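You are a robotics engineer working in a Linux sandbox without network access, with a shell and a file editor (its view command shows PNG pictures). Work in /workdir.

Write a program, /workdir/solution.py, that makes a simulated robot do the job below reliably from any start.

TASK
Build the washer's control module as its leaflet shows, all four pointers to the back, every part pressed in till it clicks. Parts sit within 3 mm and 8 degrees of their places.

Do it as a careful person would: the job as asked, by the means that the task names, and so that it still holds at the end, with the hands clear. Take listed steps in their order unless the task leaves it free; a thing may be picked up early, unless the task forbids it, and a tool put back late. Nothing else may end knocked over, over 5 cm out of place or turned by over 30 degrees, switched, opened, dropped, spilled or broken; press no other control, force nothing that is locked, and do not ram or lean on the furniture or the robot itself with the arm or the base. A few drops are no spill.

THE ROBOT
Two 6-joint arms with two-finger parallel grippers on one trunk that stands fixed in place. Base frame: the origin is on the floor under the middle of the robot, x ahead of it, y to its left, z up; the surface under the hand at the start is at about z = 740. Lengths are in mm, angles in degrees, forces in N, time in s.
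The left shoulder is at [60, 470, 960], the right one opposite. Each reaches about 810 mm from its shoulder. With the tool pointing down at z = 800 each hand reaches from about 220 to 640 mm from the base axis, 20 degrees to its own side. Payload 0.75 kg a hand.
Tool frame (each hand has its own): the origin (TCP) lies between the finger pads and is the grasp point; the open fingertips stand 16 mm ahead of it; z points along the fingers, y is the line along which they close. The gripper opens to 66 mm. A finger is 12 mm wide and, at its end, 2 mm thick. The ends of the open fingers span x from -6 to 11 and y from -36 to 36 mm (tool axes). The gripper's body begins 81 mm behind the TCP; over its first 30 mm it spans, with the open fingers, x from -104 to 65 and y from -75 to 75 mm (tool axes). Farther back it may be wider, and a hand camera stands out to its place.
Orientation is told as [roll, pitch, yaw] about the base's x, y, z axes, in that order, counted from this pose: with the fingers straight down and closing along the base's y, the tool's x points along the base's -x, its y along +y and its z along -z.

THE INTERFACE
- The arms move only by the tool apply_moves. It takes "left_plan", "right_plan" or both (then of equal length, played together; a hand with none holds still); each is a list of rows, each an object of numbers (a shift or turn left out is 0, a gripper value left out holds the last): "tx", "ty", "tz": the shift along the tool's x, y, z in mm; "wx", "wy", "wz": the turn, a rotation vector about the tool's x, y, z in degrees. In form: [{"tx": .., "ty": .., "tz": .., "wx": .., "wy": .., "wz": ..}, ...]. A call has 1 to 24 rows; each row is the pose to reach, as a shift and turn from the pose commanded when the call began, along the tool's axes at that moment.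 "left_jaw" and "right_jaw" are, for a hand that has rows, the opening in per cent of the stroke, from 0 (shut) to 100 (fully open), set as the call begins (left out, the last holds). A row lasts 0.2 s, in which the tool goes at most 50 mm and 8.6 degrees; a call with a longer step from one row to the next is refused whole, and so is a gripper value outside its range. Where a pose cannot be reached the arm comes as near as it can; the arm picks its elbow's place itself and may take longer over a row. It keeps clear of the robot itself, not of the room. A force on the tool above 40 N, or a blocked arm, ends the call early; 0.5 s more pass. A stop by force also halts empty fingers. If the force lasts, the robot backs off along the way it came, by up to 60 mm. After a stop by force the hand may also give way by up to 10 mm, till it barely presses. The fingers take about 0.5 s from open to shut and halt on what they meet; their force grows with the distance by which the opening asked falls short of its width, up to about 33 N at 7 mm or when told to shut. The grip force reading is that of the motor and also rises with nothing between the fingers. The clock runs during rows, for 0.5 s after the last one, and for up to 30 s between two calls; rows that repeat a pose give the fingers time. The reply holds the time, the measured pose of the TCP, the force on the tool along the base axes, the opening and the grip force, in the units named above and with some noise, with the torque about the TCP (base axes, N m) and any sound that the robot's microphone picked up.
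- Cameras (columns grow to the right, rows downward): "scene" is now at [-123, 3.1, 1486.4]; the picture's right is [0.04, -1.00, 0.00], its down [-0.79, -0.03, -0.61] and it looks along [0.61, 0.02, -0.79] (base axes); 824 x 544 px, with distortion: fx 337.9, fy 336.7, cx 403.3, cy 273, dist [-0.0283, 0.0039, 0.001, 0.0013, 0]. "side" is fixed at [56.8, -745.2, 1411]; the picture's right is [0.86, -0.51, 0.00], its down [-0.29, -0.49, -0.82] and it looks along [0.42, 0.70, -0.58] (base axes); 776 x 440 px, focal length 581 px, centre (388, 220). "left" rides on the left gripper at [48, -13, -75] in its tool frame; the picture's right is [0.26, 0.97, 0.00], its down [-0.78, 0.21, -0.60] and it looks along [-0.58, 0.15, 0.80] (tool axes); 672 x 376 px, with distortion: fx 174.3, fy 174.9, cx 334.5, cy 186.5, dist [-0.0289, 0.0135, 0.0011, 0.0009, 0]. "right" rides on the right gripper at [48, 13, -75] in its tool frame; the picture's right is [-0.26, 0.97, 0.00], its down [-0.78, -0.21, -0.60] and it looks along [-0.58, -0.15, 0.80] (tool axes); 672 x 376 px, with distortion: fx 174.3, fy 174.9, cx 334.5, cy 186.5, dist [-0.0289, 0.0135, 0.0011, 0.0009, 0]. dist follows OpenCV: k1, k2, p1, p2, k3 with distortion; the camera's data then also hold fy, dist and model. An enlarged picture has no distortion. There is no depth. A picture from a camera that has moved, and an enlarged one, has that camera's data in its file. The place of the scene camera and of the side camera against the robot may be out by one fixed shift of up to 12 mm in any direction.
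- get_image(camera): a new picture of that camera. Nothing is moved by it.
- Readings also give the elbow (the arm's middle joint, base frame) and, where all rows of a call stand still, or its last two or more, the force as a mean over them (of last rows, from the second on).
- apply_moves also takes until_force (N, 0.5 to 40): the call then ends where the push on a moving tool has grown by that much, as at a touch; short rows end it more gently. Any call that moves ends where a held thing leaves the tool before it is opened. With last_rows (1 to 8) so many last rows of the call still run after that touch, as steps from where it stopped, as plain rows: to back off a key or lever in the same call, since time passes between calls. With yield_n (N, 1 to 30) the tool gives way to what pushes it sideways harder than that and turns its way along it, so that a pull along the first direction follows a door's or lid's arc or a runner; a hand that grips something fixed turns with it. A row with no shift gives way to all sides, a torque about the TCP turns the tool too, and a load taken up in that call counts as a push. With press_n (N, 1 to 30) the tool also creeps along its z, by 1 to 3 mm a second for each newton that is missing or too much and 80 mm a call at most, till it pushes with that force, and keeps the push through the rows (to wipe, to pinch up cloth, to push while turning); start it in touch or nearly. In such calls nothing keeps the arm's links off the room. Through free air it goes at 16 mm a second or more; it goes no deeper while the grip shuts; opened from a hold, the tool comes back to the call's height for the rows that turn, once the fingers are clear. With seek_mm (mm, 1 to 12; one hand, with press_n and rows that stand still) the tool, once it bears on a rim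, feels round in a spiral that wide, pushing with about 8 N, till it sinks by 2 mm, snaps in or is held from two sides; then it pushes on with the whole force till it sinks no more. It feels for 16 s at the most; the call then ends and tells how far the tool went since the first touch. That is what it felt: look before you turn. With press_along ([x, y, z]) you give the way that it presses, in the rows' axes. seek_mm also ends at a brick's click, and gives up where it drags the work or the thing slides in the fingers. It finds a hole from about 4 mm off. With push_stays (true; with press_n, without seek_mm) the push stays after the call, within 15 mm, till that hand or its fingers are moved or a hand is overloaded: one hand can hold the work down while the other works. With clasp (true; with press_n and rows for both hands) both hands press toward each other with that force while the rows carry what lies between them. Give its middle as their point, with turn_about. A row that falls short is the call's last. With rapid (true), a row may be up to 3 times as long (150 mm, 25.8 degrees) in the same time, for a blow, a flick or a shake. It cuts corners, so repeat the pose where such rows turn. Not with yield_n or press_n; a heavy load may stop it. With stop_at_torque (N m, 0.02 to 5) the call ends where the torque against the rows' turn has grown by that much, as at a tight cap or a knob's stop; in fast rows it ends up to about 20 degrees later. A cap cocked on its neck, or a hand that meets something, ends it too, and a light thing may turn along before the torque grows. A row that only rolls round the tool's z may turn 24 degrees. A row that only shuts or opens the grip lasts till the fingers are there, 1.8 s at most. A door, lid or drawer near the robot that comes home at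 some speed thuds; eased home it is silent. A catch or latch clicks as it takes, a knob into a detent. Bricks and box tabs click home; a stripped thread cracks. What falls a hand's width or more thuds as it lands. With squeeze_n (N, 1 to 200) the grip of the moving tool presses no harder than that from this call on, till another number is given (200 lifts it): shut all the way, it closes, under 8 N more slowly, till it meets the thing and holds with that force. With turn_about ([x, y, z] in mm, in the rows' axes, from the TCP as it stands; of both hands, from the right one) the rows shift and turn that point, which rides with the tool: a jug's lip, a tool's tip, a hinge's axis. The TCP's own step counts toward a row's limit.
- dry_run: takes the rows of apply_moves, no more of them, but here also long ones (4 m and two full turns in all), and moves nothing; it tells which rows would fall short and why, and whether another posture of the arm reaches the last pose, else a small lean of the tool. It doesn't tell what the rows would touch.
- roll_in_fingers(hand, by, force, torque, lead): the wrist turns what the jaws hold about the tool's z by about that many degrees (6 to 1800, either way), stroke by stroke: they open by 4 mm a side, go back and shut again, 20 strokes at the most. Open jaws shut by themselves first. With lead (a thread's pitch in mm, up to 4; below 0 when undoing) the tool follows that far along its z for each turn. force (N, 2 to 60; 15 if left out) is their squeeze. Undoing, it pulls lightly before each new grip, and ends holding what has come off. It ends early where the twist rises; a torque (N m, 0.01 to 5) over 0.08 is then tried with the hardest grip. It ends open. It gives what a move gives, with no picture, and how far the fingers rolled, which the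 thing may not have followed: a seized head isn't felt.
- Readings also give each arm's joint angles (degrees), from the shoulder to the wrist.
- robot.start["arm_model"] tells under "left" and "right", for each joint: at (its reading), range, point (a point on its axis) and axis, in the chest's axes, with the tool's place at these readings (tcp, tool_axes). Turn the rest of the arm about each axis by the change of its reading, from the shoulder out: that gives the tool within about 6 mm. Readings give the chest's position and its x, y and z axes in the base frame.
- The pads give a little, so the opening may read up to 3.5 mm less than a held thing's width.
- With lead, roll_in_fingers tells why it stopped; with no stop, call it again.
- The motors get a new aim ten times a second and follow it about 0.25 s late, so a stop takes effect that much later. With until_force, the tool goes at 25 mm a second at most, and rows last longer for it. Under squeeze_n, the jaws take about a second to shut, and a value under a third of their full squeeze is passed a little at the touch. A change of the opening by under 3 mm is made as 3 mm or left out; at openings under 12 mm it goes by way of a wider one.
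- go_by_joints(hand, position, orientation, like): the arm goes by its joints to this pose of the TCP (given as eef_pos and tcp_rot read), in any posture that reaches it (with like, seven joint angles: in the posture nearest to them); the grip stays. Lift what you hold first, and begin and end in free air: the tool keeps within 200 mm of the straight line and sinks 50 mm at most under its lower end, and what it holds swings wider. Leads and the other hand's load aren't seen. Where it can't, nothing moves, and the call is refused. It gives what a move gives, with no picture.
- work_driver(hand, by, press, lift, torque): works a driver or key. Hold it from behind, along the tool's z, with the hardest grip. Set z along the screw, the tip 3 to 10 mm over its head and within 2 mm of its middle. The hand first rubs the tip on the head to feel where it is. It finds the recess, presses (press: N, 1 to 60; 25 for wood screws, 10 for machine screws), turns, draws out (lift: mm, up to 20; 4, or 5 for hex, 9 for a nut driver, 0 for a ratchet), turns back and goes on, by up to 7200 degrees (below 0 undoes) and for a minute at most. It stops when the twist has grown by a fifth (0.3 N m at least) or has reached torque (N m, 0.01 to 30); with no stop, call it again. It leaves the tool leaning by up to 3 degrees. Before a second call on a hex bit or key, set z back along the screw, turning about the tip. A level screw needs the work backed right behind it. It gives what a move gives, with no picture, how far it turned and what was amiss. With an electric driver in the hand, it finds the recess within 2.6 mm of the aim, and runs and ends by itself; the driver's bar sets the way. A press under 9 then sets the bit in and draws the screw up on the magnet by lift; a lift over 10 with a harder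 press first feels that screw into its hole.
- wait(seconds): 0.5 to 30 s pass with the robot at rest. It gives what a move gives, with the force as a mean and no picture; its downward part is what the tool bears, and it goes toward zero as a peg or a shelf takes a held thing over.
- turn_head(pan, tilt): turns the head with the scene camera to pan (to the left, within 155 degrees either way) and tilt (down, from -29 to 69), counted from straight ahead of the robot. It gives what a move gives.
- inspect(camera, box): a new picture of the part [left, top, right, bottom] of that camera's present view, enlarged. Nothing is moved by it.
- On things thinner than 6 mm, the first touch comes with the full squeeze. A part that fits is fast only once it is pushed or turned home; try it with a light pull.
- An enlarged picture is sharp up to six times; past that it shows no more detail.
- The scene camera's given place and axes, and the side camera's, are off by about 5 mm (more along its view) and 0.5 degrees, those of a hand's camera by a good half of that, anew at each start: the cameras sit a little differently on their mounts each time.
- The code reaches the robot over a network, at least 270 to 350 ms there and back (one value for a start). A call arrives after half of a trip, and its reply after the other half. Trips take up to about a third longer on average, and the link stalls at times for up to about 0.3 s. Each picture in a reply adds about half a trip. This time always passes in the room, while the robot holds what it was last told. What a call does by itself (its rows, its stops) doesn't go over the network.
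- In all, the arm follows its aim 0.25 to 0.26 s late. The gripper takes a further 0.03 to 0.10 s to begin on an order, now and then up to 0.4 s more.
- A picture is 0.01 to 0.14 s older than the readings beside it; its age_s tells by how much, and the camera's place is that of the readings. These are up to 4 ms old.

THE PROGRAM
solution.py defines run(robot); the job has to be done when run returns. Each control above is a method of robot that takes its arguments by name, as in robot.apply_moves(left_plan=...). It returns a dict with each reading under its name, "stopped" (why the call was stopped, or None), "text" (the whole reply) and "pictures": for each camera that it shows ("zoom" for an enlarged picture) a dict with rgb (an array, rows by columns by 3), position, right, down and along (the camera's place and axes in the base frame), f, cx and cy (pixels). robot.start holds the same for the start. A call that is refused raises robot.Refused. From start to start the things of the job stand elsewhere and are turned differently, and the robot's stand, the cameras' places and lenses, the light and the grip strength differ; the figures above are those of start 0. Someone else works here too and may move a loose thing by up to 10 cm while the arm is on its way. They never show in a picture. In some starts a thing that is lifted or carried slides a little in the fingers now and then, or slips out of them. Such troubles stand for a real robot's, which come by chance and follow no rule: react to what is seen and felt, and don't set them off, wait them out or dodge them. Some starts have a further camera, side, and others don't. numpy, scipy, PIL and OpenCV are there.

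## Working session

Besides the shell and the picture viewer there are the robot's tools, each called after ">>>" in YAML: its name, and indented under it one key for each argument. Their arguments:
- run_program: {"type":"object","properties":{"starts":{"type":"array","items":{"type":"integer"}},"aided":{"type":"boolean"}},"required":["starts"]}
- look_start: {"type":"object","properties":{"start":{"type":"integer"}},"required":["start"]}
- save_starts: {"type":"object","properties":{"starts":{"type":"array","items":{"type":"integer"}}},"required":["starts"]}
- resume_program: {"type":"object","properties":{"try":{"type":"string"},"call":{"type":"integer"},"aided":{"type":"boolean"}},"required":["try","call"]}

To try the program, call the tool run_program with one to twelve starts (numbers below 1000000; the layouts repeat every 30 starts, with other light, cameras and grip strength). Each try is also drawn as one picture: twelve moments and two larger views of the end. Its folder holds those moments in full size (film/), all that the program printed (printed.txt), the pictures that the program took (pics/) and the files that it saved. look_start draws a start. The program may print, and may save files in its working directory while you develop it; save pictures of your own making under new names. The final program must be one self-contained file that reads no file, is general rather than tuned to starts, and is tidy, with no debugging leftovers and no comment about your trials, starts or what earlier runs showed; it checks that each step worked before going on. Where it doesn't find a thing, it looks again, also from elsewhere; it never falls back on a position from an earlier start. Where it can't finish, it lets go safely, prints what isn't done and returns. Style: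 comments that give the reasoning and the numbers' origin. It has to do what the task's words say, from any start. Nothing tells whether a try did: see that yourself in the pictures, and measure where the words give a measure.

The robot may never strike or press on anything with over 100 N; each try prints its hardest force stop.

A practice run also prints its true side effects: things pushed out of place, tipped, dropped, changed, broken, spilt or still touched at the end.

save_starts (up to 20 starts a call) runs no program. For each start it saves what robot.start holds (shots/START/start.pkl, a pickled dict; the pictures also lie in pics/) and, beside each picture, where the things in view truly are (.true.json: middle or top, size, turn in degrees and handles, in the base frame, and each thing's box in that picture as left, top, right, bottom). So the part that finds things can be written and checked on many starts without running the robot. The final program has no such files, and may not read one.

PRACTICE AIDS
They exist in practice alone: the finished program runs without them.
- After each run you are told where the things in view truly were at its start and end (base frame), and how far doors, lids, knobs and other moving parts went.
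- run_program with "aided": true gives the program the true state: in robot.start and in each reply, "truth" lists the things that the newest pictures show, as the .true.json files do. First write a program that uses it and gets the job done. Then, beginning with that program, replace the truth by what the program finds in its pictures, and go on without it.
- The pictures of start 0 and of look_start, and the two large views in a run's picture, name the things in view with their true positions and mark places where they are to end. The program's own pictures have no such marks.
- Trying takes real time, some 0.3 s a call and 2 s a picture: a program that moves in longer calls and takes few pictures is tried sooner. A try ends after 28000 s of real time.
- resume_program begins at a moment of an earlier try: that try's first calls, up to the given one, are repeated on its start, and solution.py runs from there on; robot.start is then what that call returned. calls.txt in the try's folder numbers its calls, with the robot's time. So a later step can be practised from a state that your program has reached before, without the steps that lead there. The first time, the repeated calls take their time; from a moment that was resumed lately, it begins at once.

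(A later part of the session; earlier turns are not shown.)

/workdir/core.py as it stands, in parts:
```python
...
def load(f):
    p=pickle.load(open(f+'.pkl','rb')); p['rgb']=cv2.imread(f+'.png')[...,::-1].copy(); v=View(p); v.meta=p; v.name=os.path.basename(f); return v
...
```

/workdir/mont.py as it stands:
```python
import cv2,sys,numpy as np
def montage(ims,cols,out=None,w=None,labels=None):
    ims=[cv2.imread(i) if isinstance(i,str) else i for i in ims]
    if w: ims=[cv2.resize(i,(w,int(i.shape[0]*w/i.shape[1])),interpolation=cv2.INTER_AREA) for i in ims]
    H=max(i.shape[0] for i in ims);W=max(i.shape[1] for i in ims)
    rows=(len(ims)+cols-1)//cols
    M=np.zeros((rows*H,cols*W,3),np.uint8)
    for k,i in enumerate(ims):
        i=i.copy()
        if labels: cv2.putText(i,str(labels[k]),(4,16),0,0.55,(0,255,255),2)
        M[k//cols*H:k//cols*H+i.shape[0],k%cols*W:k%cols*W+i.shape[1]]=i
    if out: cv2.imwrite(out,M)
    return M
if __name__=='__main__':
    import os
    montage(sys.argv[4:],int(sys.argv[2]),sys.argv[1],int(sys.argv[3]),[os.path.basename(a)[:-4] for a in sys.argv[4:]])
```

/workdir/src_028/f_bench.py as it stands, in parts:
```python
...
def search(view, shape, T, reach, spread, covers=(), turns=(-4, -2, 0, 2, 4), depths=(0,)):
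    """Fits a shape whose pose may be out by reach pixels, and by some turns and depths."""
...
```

```bash
cd /workdir && cat > tmp/lagstat.py <<'E'
import sys,re,glob,numpy as np
np.set_printoptions(precision=2,suppress=True,linewidth=200)
def vecs(l): return [np.array(x.split(),float) for x in re.findall(r'\[([-\d. e+]*)\]',l)]
run=sys.argv[1]; V=sys.argv[2:] 
for d in sorted(glob.glob(f'runs/{run}_start*')):
    s=d.split('start')[1]; cur=None; out=[]
    for l in open(d+'/log.txt'):
        if 'PLAN[' in l and ' pick ' in l or 'FETCH' in l or 'DRAG' in l or l.startswith('    punch '):
            cur=[l.strip()[:60],'right' if 'right' in l else 'left',[],0]; out.append(cur)
        elif cur and ('find' in l or 'locate' in l): cur[3]=1
        elif cur and cur[3] and l.startswith('      follow'):
            v=vecs(l); cur[2].append(np.r_[v[0],v[1]])
    big=[]
    for name,arm,R,_ in out:
        if len(R)<2: continue
        m=np.median(R[:3],0)
        if s in V or np.linalg.norm(m[:3])>2.5 and not V: print(s,name.ljust(60),m[:3],m[3:])
E
python tmp/lagstat.py 028 5 | grep right | head -30; python tmp/lagstat.py 028 | grep -v "^5 FETCH"
```

```text
5 PLAN[137 354s] pick knob right 8.9 at [-207.    6.   10.] le [0.19 0.72 0.91] [ 0.02 -0.02 -0.21 -0.05  0.1   0.13]
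5 PLAN[180 448s] pick black relay right 14.8 at [-179. -110.   [-0.25  1.9   0.16] [ 0.33 -0.2   0.43  0.03 -0.23  0.32]
5 PLAN[193 469s] pick black relay right 14.7 at [-179. -110.   [-0.06 -1.16 -1.73] [-0.17  0.35 -0.06 -0.01  0.04 -0.26]
5 PLAN[204 490s] pick black relay right 14.8 at [-179. -110.   [-2.32 -0.09  0.73] [-0.13 -0.45  0.62  0.11 -0.07 -0.21]
5 PLAN[297 675s] pick knob board right 5.1 at [  36. -230.   1 [ 0.89  0.93 -0.1 ] [ 0.06 -0.05  0.   -0.39 -0.31  0.21]
5 PLAN[393 872s] pick clip right 19.4 at [ -28. -258.    7.] l [-0.37 -0.43 -0.36] [-0.01  0.14  0.01 -0.03  0.02 -0.1 ]
5 PLAN[414 918s] pick clip right 3.5 at [-156. -269.    7.] le [-0.84 -0.3   0.77] [ 0.03 -0.09  0.24  0.09  0.08  0.09]
5 PLAN[806 1704s] pick fuse right 5.0 at [-114. -150.   18.] l [-0.88 -0.91  0.65] [-0.05 -0.14  0.27  0.33 -0.04 -0.02]
5 PLAN[875 1842s] pick green key right 14.1 at [-194. -282.    [ 0.5  -0.18 -1.44] [ 0.05  0.11 -0.03 -0.25 -0.05  0.12]
5 PLAN[933 1964s] pick yellow key right 4.9 at [-150. -311.    [-1.33  0.06  0.04] [ 0.   -0.22  0.24 -0.38  0.03  0.28]
5 PLAN[1161 2413s] pick knob right 1.4 at [-150. -161.   10.]  [-0.92  0.51  3.72] [ 0.19 -0.72  0.4  -0.27 -0.09  0.13]
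5 FETCH knob right 5.3 [-161.59 -162.16    9.83] lean 8 20.905 [ 0.24 -0.09 -0.67] [-0.04  0.06 -0.27  0.05  0.26 -0.08]
5 FETCH knob right 5.2 [-168.75 -298.43    9.83] lean 0 20.905 [-0.95 -0.88 -1.75] [ 0.04  0.16  0.06 -0.04  0.06  0.11]
5 FETCH knob right 5.2 [-168.73 -314.35    9.83] lean 0 20.901 [-1.15  0.18 -0.42] [ 0.08 -0.1   0.2  -0.06 -0.16  0.12]
5 FETCH knob right 5.2 [-169.23 -313.88    9.83] lean 0 20.900 [ 0.21  0.42 -0.63] [ 0.1   0.1  -0.05 -0.06 -0.01  0.13]
5 FETCH knob right 5.2 [-169.1  -314.07    9.83] lean 0 20.903 [-0.44  0.42 -1.06] [ 0.06  0.1  -0.17 -0.03  0.16  0.01]
5 FETCH knob right 5.2 [-169.12 -314.21    9.83] lean 0 20.905 [ 0.2   0.31 -0.04] [-0.02 -0.02  0.06  0.04 -0.25  0.01]
5 FETCH knob right 5.2 [-167.59 -312.92    9.83] lean 0 20.899 [ 0.65 -0.04  0.16] [-0.04  0.1  -0.25  0.12  0.13 -0.1 ]
5 FETCH knob right 5.2 [-168.48 -313.35    9.83] lean 0 20.907 [0.3  0.47 1.07] [ 0.02 -0.2  -0.1  -0.08  0.05  0.  ]
5 FETCH knob right 5.2 [-168.81 -314.64    9.83] lean 0 20.909 [-0.27 -0.34 -1.2 ] [ 0.    0.09 -0.01 -0.1   0.    0.23]
5 FETCH knob right 5.2 [-170.04 -313.84    9.83] lean 0 20.906 [-0.36 -0.63 -0.26] [ 0.01 -0.03  0.1  -0.07  0.01  0.03]
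5 FETCH knob right 5.2 [-170.09 -315.31    9.83] lean 0 20.904 [0.01 0.   0.43] [-0.01 -0.12  0.08  0.06 -0.07  0.09]
5 FETCH knob right 5.2 [-170.37 -314.69    9.83] lean 0 20.905 [-0.03  0.19  0.08] [ 0.05  0.08 -0.17 -0.12  0.18  0.  ]
5 FETCH knob right 5.2 [-169.25 -315.15    9.83] lean 0 20.907 [-0.73  0.97 -0.42] [ 0.15 -0.16  0.31  0.   -0.36  0.04]
5 FETCH knob right 5.2 [-169.38 -315.09   10.03] lean 0 20.908 [ 0.24 -0.46 -0.54] [-0.06 -0.08 -0.03  0.11  0.01 -0.07]
5 FETCH knob right 5.2 [-170.15 -313.59    9.83] lean 0 20.906 [-0.73  0.26 -0.44] [0.08 0.04 0.1  0.07 0.01 0.18]
5 FETCH knob right 5.2 [-168.83 -313.69    9.83] lean 0 20.907 [-1.09 -0.26 -1.36] [ 0.05  0.03  0.1   0.05 -0.14  0.11]
5 FETCH knob right 5.2 [-171.03 -314.85    9.84] lean 0 20.907 [ 0.04 -0.25  0.44] [ 0.   -0.15  0.11  0.   -0.05  0.05]
5 FETCH knob right 5.2 [-166.7  -313.39    9.83] lean 0 20.907 [-0.32 -0.44 -0.14] [-0.01 -0.09  0.06  0.03  0.    0.11]
5 FETCH knob right 5.2 [-169.01 -313.94    9.83] lean 0 20.902 [-0.31  0.84  0.56] [ 0.09  0.04 -0.01  0.06  0.14  0.19]
0 PLAN[624 1331s] pick black relay left 1.9 at [-59. 150.  20. [ 1.3  -1.12  2.39] [ 0.15 -0.1  -0.27  0.01  0.1   0.29]
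1 PLAN[168 413s] pick clip right 17.1 at [-202.  -37.    7.] l [1.22 0.76 2.77] [-0.06 -0.18 -0.15 -0.03 -0.07  0.  ]
1 PLAN[214 514s] pick blue key left 14.2 at [-18. 127.   6.] l [ 0.19 -1.23  2.56] [ 0.01 -0.11  0.11  0.2  -0.06  0.05]
1 DRAG housing left 4.1 140.38592097505463 0.02381931675630033 [0.72 0.14 2.45] [ 0.   -0.27  0.11 -0.08 -0.09  0.04]
10 punch right lean 12 price 1.6                                [0.73 0.88 2.29] [ 0.03 -0.17  0.1  -0.11 -0.06  0.15]
10 punch right lean 12 price 1.6                                [0.67 1.24 2.76] [ 0.01 -0.08  0.09 -0.13 -0.17  0.12]
13 DRAG housing left 3.0 70.63290630267588 0.017272127685611725 [ 0.36 -0.9   3.9 ] [-0.02 -0.17  0.13 -0.07 -0.03  0.01]
13 FETCH clip right 9.0 [ 119.86 -149.36   -1.55] lean 40 26.49 [ 0.78 -1.26  3.1 ] [ 0.   -0.51  0.42 -0.58 -0.24  0.55]
13 FETCH clip right 9.0 [ 119.86 -149.36   -1.55] lean 40 26.49 [ 0.32 -0.44  3.89] [-0.14 -0.22 -0.28 -0.04  0.39 -0.05]
13 PLAN[465 995s] pick blue relay left 3.9 at [-165.  131.    8 [-2.6   0.35 -0.66] [ 0.19 -0.08  0.25  0.12 -0.02  0.21]
13 punch left lean 8 price 1.5                                  [ 1.31 -1.68  4.04] [ 0.01 -0.21 -0.31  0.05 -0.07 -0.02]
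13 PLAN[1108 2292s] pick display left 11.8 at [-87. 318.  10.]  [-0.24 -1.61 -2.01] [ 0.24  0.14  0.24  0.21 -0.18  0.14]
18 PLAN[387 830s] pick blue relay left 11.6 at [120.  40.  -1.] [ 0.96 -0.66  2.36] [ 0.01 -0.2  -0.02  0.11 -0.32 -0.12]
19 PLAN[65 198s] pick knob right 8.0 at [-103.   -8.   10.] lea [-0.34  1.56  3.98] [ 0.08 -0.12 -0.11  0.03  0.08  0.04]
19 punch left lean 0 price 0.0                                  [ 0.87 -1.1   2.95] [ 0.03 -0.14 -0.32  0.03  0.15  0.01]
19 PLAN[741 1553s] pick green key left 12.3 at [-169.  -89.     [-0.23  0.42 -2.69] [ 0.08  0.21  0.01  0.02 -0.05  0.07]
19 PLAN[932 1924s] pick knob left 0.6 at [-124. -129.   10.] le [-0.23 -1.68  4.55] [ 0.09 -0.17 -0.31  0.1   0.3  -0.01]
3 PLAN[903 1824s] pick yellow key left 6.2 at [ -78. -245.     [ 0.58 -1.11  3.04] [ 0.02 -0.26 -0.18 -0.02  0.01  0.1 ]
5 PLAN[458 996s] pick blue relay left 3.5 at [-211.  217.    8 [-0.79  2.26 -1.06] [-0.03  0.24  0.25 -0.22  0.18  0.24]
5 PLAN[505 1096s] pick blue relay left 12.4 at [-27. 155.   8. [ 1.41 -1.06  2.43] [ 0.06 -0.34  0.19  0.07 -0.02 -0.12]
5 punch left lean 12 price 2.0                                 [ 1.45 -0.9   3.34] [-0.04  0.06 -0.76  0.05  0.33 -0.08]
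5 punch left lean 16 price 3.5                                 [-0.42 -0.32  2.98] [-0.01 -0.19  0.43 -0.09 -0.11  0.12]
5 PLAN[1161 2413s] pick knob right 1.4 at [-150. -161.   10.]  [-0.92  0.51  3.72] [ 0.19 -0.72  0.4  -0.27 -0.09  0.13]
5 punch left lean 0 price 0.2                                  [-0.93 -0.49 -3.44] [ 0.07  0.2   0.41 -0.04 -0.32  0.07]
6 punch left lean 8 price 1.0                                  [ 0.48 -0.38  2.97] [ 0.04 -0.31 -0.14 -0.04  0.04  0.02]
6 PLAN[887 2081s] pick green key left 3.2 at [ -43. -178.    6 [ 0.08 -0.87  3.46] [-0.02 -0.16  0.1  -0.37 -0.25  0.3 ]
6 PLAN[1139 2574s] pick dial left 0.9 at [ -41. -133.    9.] l [ 0.87 -0.94  2.47] [-0.01  0.03  0.07 -0.01 -0.21  0.12]
7 PLAN[389 873s] pick blue relay left 3.1 at [-156.  270.    8 [-1.53  2.57 -0.89] [ 0.   -0.07  0.45  0.    0.05  0.15]
7 punch left lean 4 price 0.5                                  [-0.68  0.57 -2.62] [ 0.    0.08  0.29 -0.02 -0.01  0.05]
```

```bash
cd /workdir && F='PLACE\|PLAN\|TROUBLE\|NO WAY\|FAILED\|FETCH\|DRAG\|SLID\|pressed\|punched\|forgets\|berth\|find\|shot'; for s in 3 7; do grep "$F" runs/028_start$s/log.txt | cut -c1-170 | sed -n '/PLACE.*jumper/,/TROUBLE the jumper/p' | head -24; done; grep -h "find" runs/028_start*/log.txt | grep TRUTH | python -c "
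import sys,re,numpy as np
E=[]
for l in sys.stdin:
    m=re.search(r'find (\S+) .*err \[(.*)\] tilt (\d+)/(\d+)',l); E.append([float(m.group(1))]+[float(x) for x in m.group(2).split()]+[int(m.group(3)),int(m.group(4))])
E=np.array(E); d=np.linalg.norm(E[:,1:4],axis=1); print(len(E),'d>3:',(d>3).sum(),'tilt>10',(abs(E[:,4]-E[:,5])>10).sum(), np.percentile(E[:,0],[1,5,10,25,50,75]))
print(E[(d>3.2)|(abs(E[:,4]-E[:,5])>10)])"
```

```text
PLACE[675 1366s cpu 127 real 1748] jumper (-14.0, 78.0, 10.5)
  PLAN[675 1366s] pick jumper left 12.0 at [-170.  -93.    6.] lean 0>0 close Y tip [0.  0.  7.5] -> mat [-162.  230.    6.]
    find 0.96 [ -0.12   0.12  13.74   0.38 179.81  -0.01] TRUTH err [-6.   0.2 -0.1] tilt 90/90
      shot 677
  PLAN[677 1377s] pick jumper left 8.1 at [-168.  -93.    6.] lean 37>52 close Y tip [ 0.   0.  11.5] -> main board [-43.  46.  26.]
    find 1.02 [-0.11 -0.98 -2.59 -0.44 -0.91 -1.03] TRUTH err [-8.4 -0.6 -0.3] tilt 88/90
      shot 680
    find 1.02 [-0.06  0.25 -0.03  0.47  0.02 -0.41] TRUTH err [-8.7 -0.4 -0.5] tilt 89/90
      shot 683
  PLAN[689 1402s] held jumper left 3.7 at [-171.  -93.    6.] lean 36>53 close Y tip [-0.5  0.  11.9] -> main board [-43.  46.  26.]
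      shot 693
    pressed False [-2.48  2.9  -2.06  0.27  0.82  0.74]
      shot 707
      shot 707
    punched False
      shot 723
      shot 723
    punched False
      shot 740
      shot 740
    punched False
      shot 753
      shot 753
TROUBLE the jumper does not stand in its seat as it should
PLACE[617 1353s cpu 85 real 1700] jumper (-14.0, 78.0, 10.5)
  PLAN[617 1353s] pick jumper left 3.0 at [-209.  240.    6.] lean 45>45 close Y tip [0.  0.  9.5] -> main board [-112.   73.   26.]
    find 0.94 [-0.69  0.66 -0.34  3.29  2.27 -1.4 ] TRUTH err [-4.8 -6.3 -0.4] tilt 88/90
      shot 620
    find 0.98 [-0.03 -0.07 -0.3   0.2  -0.26  0.47] TRUTH err [-5.8 -7.4 -1.2] tilt 88/90
      shot 624
  PLAN[629 1380s] held jumper left 0.9 at [-210.  238.    5.] lean 42>46 close Y tip [-0.9 -0.   9.8] -> main board [-112.   73.   26.]
      shot 632
    hold SLID 0.90 [ 0.4 -0.   0.3 -0.  -0.5 -0. ] | 0.97 [ 3.5 -0.1  4.5 -0.1 -6.8  0.1] apart 0.84 open 13.4 TRUTH err [ 1.  -0.  -9.1] tilt 1/178 TRUTH err [-1.7 -0.1 
      shot 639
    pressed False [ 4.86 -1.79  2.03 -0.59 -6.87  0.53]
      shot 646
      shot 646
    punched False
      shot 658
      shot 658
    punched False
      shot 673
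      shot 673
    punched False
      shot 686
      shot 686
TROUBLE the jumper does not stand in its seat as it should
PLACE[695 1526s cpu 89 real 1848] jumper (-14.0, 78.0, 10.5)
756 d>3: 31 tilt>10 12 [0.01 0.1  0.3  0.73 0.97 1.12]
[[ 8.20e-01 -6.30e+00  2.00e+00  1.70e+00  9.50e+01  6.30e+01]
 [ 9.60e-01 -6.20e+00  1.40e+00  6.00e-01  9.20e+01  6.30e+01]
 [ 1.14e+00 -5.00e-01 -2.00e-01  3.70e+00  2.00e+00  0.00e+00]
 [ 9.40e-01  8.50e+00  1.00e-01 -1.20e+00  8.70e+01  1.01e+02]
 [ 1.00e+00  8.00e+00  0.00e+00 -1.00e+00  8.00e+01  1.01e+02]
 [ 3.60e-01  1.00e-01 -3.40e+00 -3.60e+00  9.10e+01  1.80e+02]
 [ 3.60e-01  2.00e-01 -3.30e+00 -3.40e+00  9.10e+01  1.80e+02]
 [-1.05e+00 -5.66e+01  2.96e+01  3.00e-01  9.00e+01  9.00e+01]
 [ 7.50e-01 -1.50e+00  3.00e-01 -1.90e+00  1.07e+02  9.00e+01]
 [ 8.60e-01  3.00e-01  2.00e-01  3.20e+00  1.00e+00  0.00e+00]
 [ 9.40e-01 -0.00e+00 -2.00e-01  3.20e+00  1.00e+00  0.00e+00]
 [ 1.07e+00  3.00e-01  2.00e-01  3.50e+00  1.00e+00  0.00e+00]
 [ 9.20e-01 -4.30e+00  4.10e+00  2.00e+00  8.90e+01  6.20e+01]
 [ 1.01e+00 -4.00e+00  3.50e+00  1.30e+00  8.90e+01  6.20e+01]
 [ 1.00e+00 -3.90e+00  3.40e+00  1.10e+00  8.90e+01  6.20e+01]
 [ 9.60e-01 -6.00e+00  2.00e-01 -1.00e-01  9.00e+01  9.00e+01]
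 [ 1.02e+00 -8.40e+00 -6.00e-01 -3.00e-01  8.80e+01  9.00e+01]
 [ 1.02e+00 -8.70e+00 -4.00e-01 -5.00e-01  8.90e+01  9.00e+01]
 [ 2.30e-01  3.20e+00  9.50e+00  5.50e+00  1.13e+02  0.00e+00]
 [ 8.20e-01  6.50e+00 -2.70e+00 -6.00e-01  8.00e+01  9.00e+01]
 [ 7.40e-01 -4.00e-01 -3.00e-01 -2.40e+00  1.03e+02  9.00e+01]
 [ 9.40e-01 -4.80e+00 -6.30e+00 -4.00e-01  8.80e+01  9.00e+01]
 [ 9.80e-01 -5.80e+00 -7.40e+00 -1.20e+00  8.80e+01  9.00e+01]
 [ 1.16e+00 -8.00e-01 -6.00e-01  3.10e+00  1.00e+00  0.00e+00]]
```

```bash
cd /workdir && ls runs/028_start3/pics | sed -n '400,408p'; cat runs/028_start3/pics/$(ls runs/028_start3/pics | grep json | sed -n '200p'); python mont.py tmp/o.png 3 600 runs/028_start3/s0677_find.jpg runs/028_start3/s0683_find.jpg runs/028_start7/s0624_find.jpg runs/028_start5/s0104_hold.jpg runs/028_start13/s0828_hold.jpg runs/028_start19/s0274_hold.jpg runs/028_start19/s0120_hold.jpg runs/028_start0/s0691_hold.jpg runs/028_start13/s0860_hold.jpg runs/028_start3/s0707_seat.jpg runs/028_start0/s0809_hold.jpg runs/028_start0/s0865_hold.jpg
```

```text
562_zoom.png
567_zoom.json
567_zoom.png
568_zoom.json
568_zoom.png
569_zoom.json
569_zoom.png
570_zoom.json
570_zoom.png
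{"position": [534.7, 445.9, 894.8], "right": [-0.9548, -0.2509, 0.1595], "down": [-0.2772, 0.9453, -0.1722], "along": [-0.1076, -0.2086, -0.9721], "f": 581.6, "cx": 336.5, "cy": 260.0, "age_s": 0.019}
```

View /workdir/tmp/o.png

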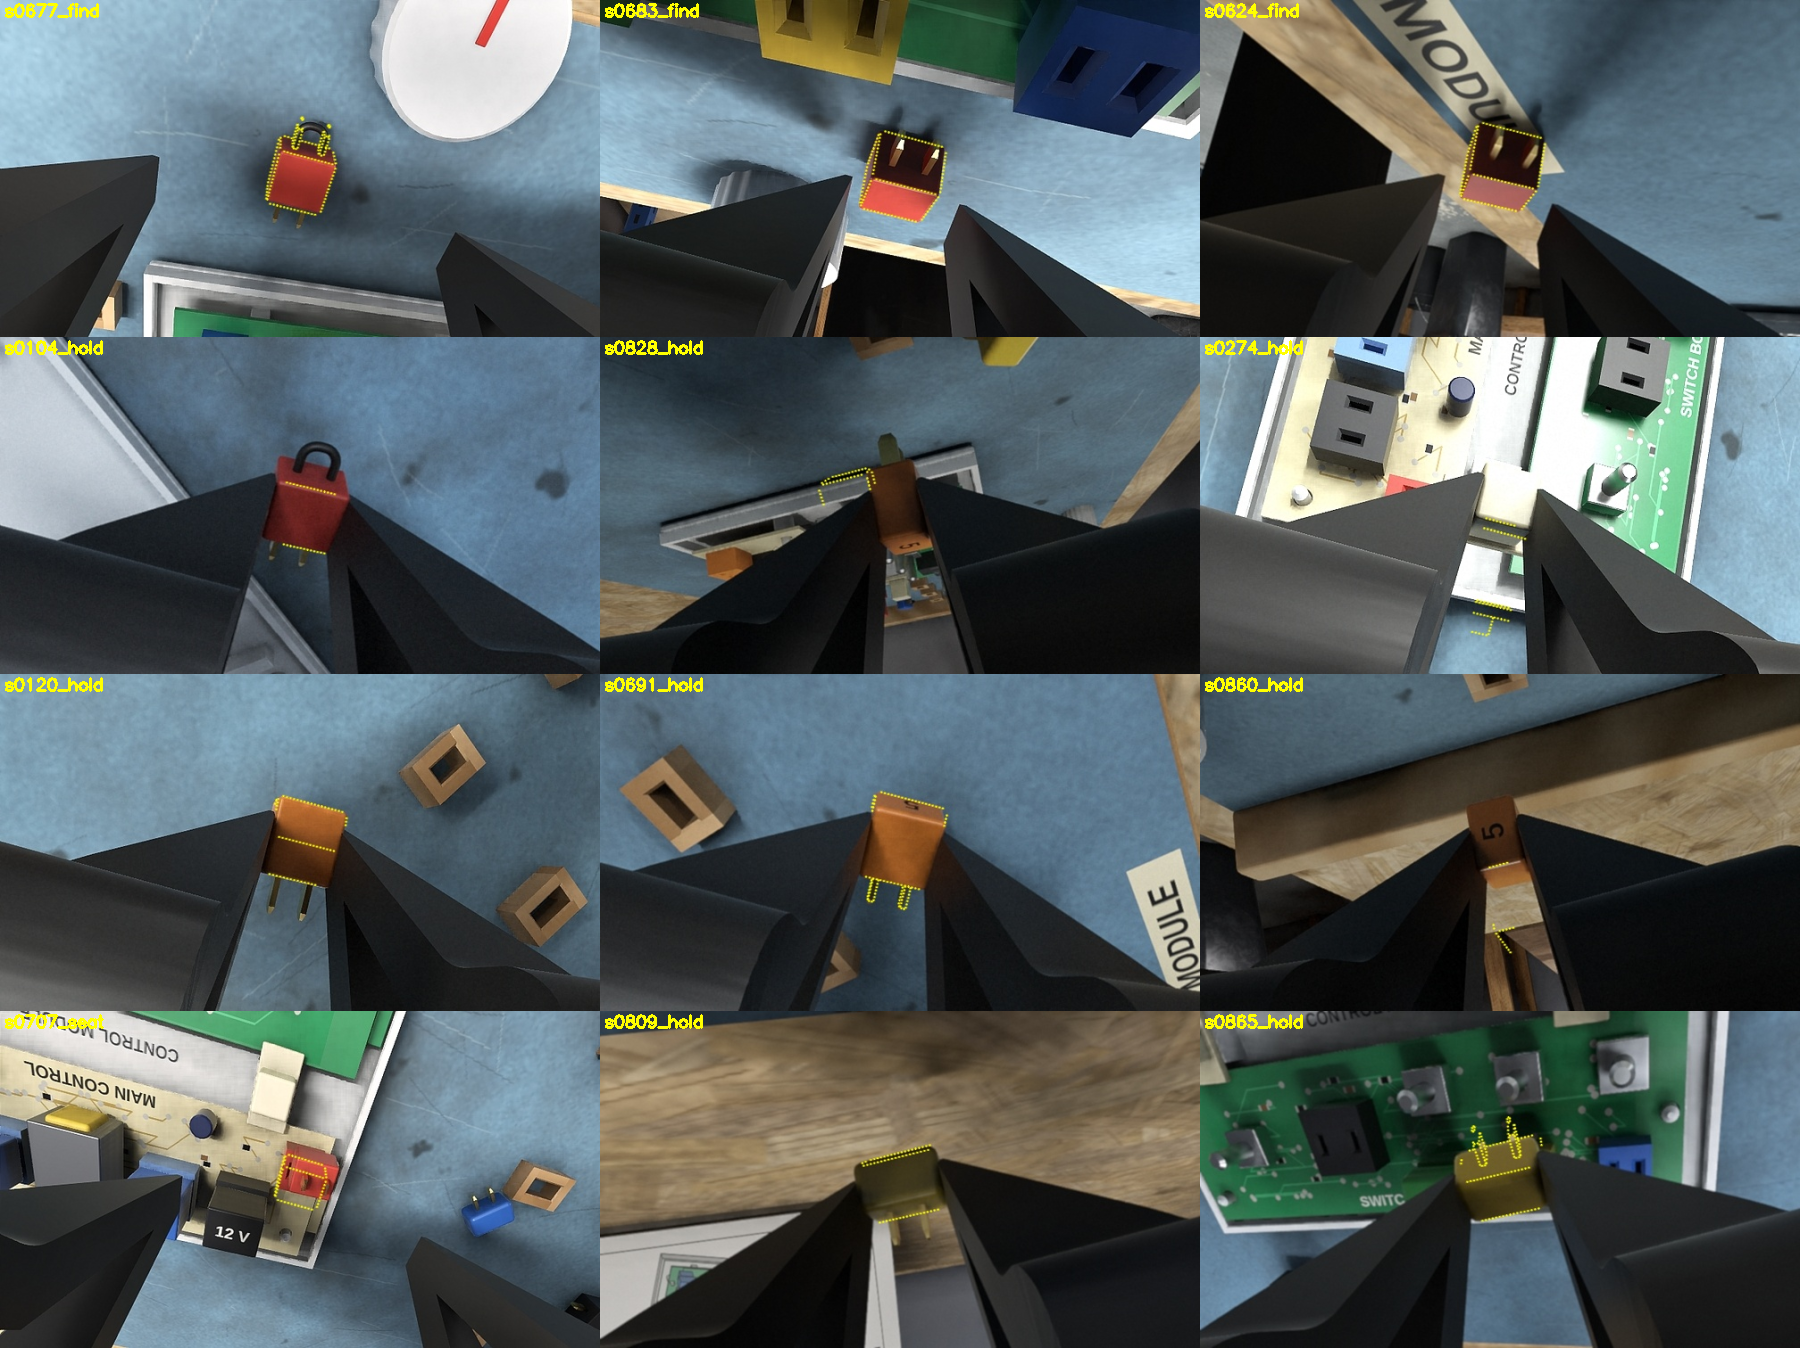

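```bash
cd /workdir && ls runs/028_start3/pics | grep -c true; ls runs/028_start3/ | grep -v "^s0\|^v0\|^ck\|^s1\|^v1"; grep -n "inspect" runs/028_start3/calls.txt | sed -n '195,203p'; ls runs/028_start3/pics | grep json | sed -n '195,208p' | tr '\n' ' '; python - <<'E'
import pickle,glob
f=sorted(glob.glob('/workdir/runs/028_start3/v*_hold.pkl'))[5]; d=pickle.load(open(f,'rb')); print(f,d.keys()); print(d['truth'][:2])
E
cat truth.py | head -30
```

```text
0
calls.txt
film
film.png
log.txt
pics
printed.txt
solution.py
608:608 1259.0 s inspect
609:609 1259.5 s inspect
611:611 1266.0 s inspect
615:615 1274.9 s inspect
616:616 1275.4 s inspect
617:617 1275.9 s inspect
618:618 1276.4 s inspect
619:619 1276.9 s inspect
620:620 1277.3 s inspect
556_zoom.json 557_zoom.json 558_zoom.json 559_zoom.json 560_zoom.json 562_zoom.json 567_zoom.json 568_zoom.json 569_zoom.json 570_zoom.json 571_zoom.json 572_zoom.json 574_zoom.json 578_zoom.json /workdir/runs/028_start3/v0120_hold.pkl dict_keys(['f', 'centre', 'T', 'height', 'width', 'white', 'read', 'opening', 'tool', 'jpg', 'truth', 'kind', 'expected', 'found', 'slid', 'tray'])
[{'name': 'nylon clip', 'centre': [307.0, 176.0, 758.0], 'size': [14.0, 26.0, 24.0], 'yaw': 177.0, 'tilt': 98, 'foot_top_z': [749.0, 766.0]}, {'name': 'nylon clip', 'centre': [354.0, 36.0, 758.0], 'size': [14.0, 26.0, 24.0], 'yaw': 36.0, 'tilt': 94, 'foot_top_z': [750.0, 766.0]}]
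import json,glob,numpy as np
def truth(n):
    out={}
    for f in sorted(glob.glob(f'/workdir/shots/{n}/pics/*.true.json')):
        d=json.load(open(f))
        for t in (d if isinstance(d,list) else d.get('things',[])):
            out[(t['name'],tuple(t['centre']))]=t
    return list(out.values())
def rel(n):
    T=truth(n%30); mb=[t for t in T if t['name'].startswith('main')][0]['centre']; o=np.array([mb[0]-36,mb[1]-230,751.])
    return [(t['name'],np.array(t['centre'])-o,t['yaw'],t['tilt']) for t in T if 'board' not in t['name']]
```

```bash
cd /workdir && wc -l src/* xdev.py && cat src/a_geo.py src/b_shape.py
```

```text
    83 src/a_geo.py
   102 src/b_shape.py
   238 src/c_models.py
   281 src/d_view.py
   322 src/e_arm.py
   189 src/f_bench.py
   488 src/g_parts.py
   281 src/h_plan.py
   408 src/i_hands.py
   349 src/j_job.py
   118 xdev.py
  2859 total
import collections
import functools
import itertools

import cv2
import numpy as np
from scipy.optimize import least_squares
from scipy.spatial import ConvexHull
from scipy.spatial.transform import Rotation

# ---------------------------------------------------------------------------------------------
# Poses. All are 4 x 4 matrices, in mm; angles are in degrees unless a name says otherwise.
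# ---------------------------------------------------------------------------------------------

EX, EY, EZ = np.eye(3)
TOOL_DOWN = np.diag([-1.0, 1.0, -1.0])  # the tool's axes at roll, pitch and yaw 0


def unit(v):
    v = np.asarray(v, float)
    return v / np.maximum(np.linalg.norm(v, axis=-1, keepdims=True), 1e-12)


def rot(vector):
    """The rotation matrix of a rotation vector."""
    return cv2.Rodrigues(np.radians(np.asarray(vector, float)))[0]


def turn_of(matrix):
    """The rotation vector of a rotation matrix or pose."""
    return np.degrees(Rotation.from_matrix(matrix[:3, :3]).as_rotvec())


def pose(rotation=None, place=(0, 0, 0)):
    T = np.eye(4)
    if rotation is not None:
        T[:3, :3] = rotation
    T[:3, 3] = place
    return T


def shift(x, y=0.0, z=0.0):
    return pose(None, x if np.ndim(x) else (x, y, z))


def spin(angle):
    return pose(rot(EZ * angle))


def inverse(T):
    return pose(T[:3, :3].T, -T[:3, :3].T @ T[:3, 3])


def apply(T, points):
    return np.asarray(points, float) @ T[:3, :3].T + T[:3, 3]


def nudge(six):
    """The pose of a small motion: three shifts, then a rotation vector."""
    return pose(rot(six[3:]), six[:3])


def motion_of(T):
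    return np.r_[T[:3, 3], turn_of(T)]


def angle_between(a, b):
    return np.degrees(np.arccos(np.clip(unit(a) @ unit(b), -1, 1)))


def heading(v):
    return np.degrees(np.arctan2(v[1], v[0]))


def wrap(angle):
    return (angle + 180.0) % 360.0 - 180.0


def distance(A, B):
    """How far apart two poses are: mm and degrees."""
    return np.linalg.norm(A[:3, 3] - B[:3, 3]), np.linalg.norm(turn_of(inverse(A) @ B))


# ---------------------------------------------------------------------------------------------
# Shapes: sets of convex solids, with the edges that show in a picture.
# ---------------------------------------------------------------------------------------------

class Shape:
    """Solids hide edges and keep the hand out; edges are what is fitted to pictures."""

    def __init__(self):
        self.solids = []  # (corners, planes, colour)
        self.rows = []    # per edge: both ends, both faces' normals, rounding, smooth, weight
        self._edges = None

    def line(self, a, b, first, second=None, radius=0.0, smooth=False, weight=1.0):
        second = first if second is None else second
        self.rows.append(np.r_[a, b, first, second, radius, smooth, weight])

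    def outline(self, points, first=EZ, weight=1.0):
        """A closed line that is drawn on, or cut into, a face."""
        for a, b in zip(points, np.roll(points, -1, 0)):
            self.line(a, b, first, weight=weight)

    def solid(self, corners, colour):
        planes = np.unique(np.round(ConvexHull(corners).equations, 4), axis=0)
        self.solids.append((np.asarray(corners, float), planes, colour))

    def box(self, x, y, low, high, length, width, colour, radius=0.0, weight=1.0):
        """A box around (x, y). A rounded one is an inner box with the radius laid around it."""
        middle = np.array([x, y, (low + high) / 2])
        half = np.array([length, width, high - low]) / 2
        signs = np.array(list(itertools.product((-1, 1), repeat=3)))
        self.solid(middle + signs * half, colour)
        axes = np.eye(3)
        for k in range(3 if weight else 0):
            along, one, other = axes[k], axes[k - 1], axes[k - 2]
            for a, b in itertools.product((-1, 1), repeat=2):
                centre = middle + (a * one + b * other) * (half - radius)
                reach = along * (half - radius)
                self.line(centre - reach, centre + reach, a * one, b * other, radius, False, weight)

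    def cone(self, x, y, low, high, foot, top, colour, sides=20, rims=(1.0, 1.0), weight=1.0):
        """An upright cylinder or cone; rims are the weights of its lower and upper circle."""
        angles = np.arange(sides) * 2 * np.pi / sides
        ring = np.c_[np.cos(angles), np.sin(angles), np.zeros(sides)]
        below, above = ring * foot + (x, y, low), ring * top + (x, y, high)
        self.solid(np.r_[below, above], colour)
        faces = unit(unit(ring + np.roll(ring, -1, 0)) * (high - low) + EZ * (foot - top))
        for k in range(sides):
            self.line(below[k - 1], below[k], faces[k - 1], -EZ, weight=weight * rims[0])
            self.line(above[k - 1], above[k], faces[k - 1], EZ, weight=weight * rims[1])
            self.line(below[k], above[k], faces[k - 1], faces[k], smooth=True, weight=weight)

    def add(self, other, T, weight=1.0):
        R = T[:3, :3]
        for corners, planes, colour in other.solids:
            normals = planes[:, :3] @ R.T
            self.solids.append((apply(T, corners),
                                np.c_[normals, planes[:, 3] - normals @ T[:3, 3]], colour))
        if weight and other.rows:
            e = other.edges
            self.rows += list(np.c_[apply(T, e[:, 0:3]), apply(T, e[:, 3:6]), e[:, 6:9] @ R.T,
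                                    e[:, 9:12] @ R.T, e[:, 12:14], e[:, 14] * weight])
        return self

    @property
    def edges(self):
        if self._edges is None or len(self._edges) != len(self.rows):
            self._edges = np.array(self.rows).reshape(-1, 15)
        return self._edges

    @property
    def corners(self):
        return np.vstack([solid[0] for solid in self.solids])

    def holds(self, points, margin):
        """Which points lie within a margin of a solid."""
        return np.any([(points @ planes[:, :3].T + planes[:, 3]).max(-1) < margin
                       for _, planes, _ in self.solids], axis=0)

    def hides(self, points, eye, margin=-0.12):
        """Which points a solid hides from the eye; a margin grows or shrinks the solids."""
        hidden = np.zeros(len(points), bool)
        rays = eye - points
        for _, planes, _ in self.solids:
            outside = points @ planes[:, :3].T + planes[:, 3] - margin
            rate = rays @ planes[:, :3].T
            cross = -outside / np.where(np.abs(rate) < 1e-9, 1e-9, rate)
            enter = np.where(rate < 0, cross, 0).max(1).clip(0)
            leave = np.where(rate >= 0, cross, 1).min(1).clip(None, 1)
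            hidden |= enter < leave
        return hidden


def rectangle(x, y, z, length, width):
    return np.array([(x + a * length / 2, y + b * width / 2, z)
                     for a, b in ((-1, -1), (1, -1), (1, 1), (-1, 1))])


def circle(x, y, z, radius, sides=12):
    angles = np.arange(sides) * 2 * np.pi / sides
    return np.c_[x + radius * np.cos(angles), y + radius * np.sin(angles), np.full(sides, z)]
```

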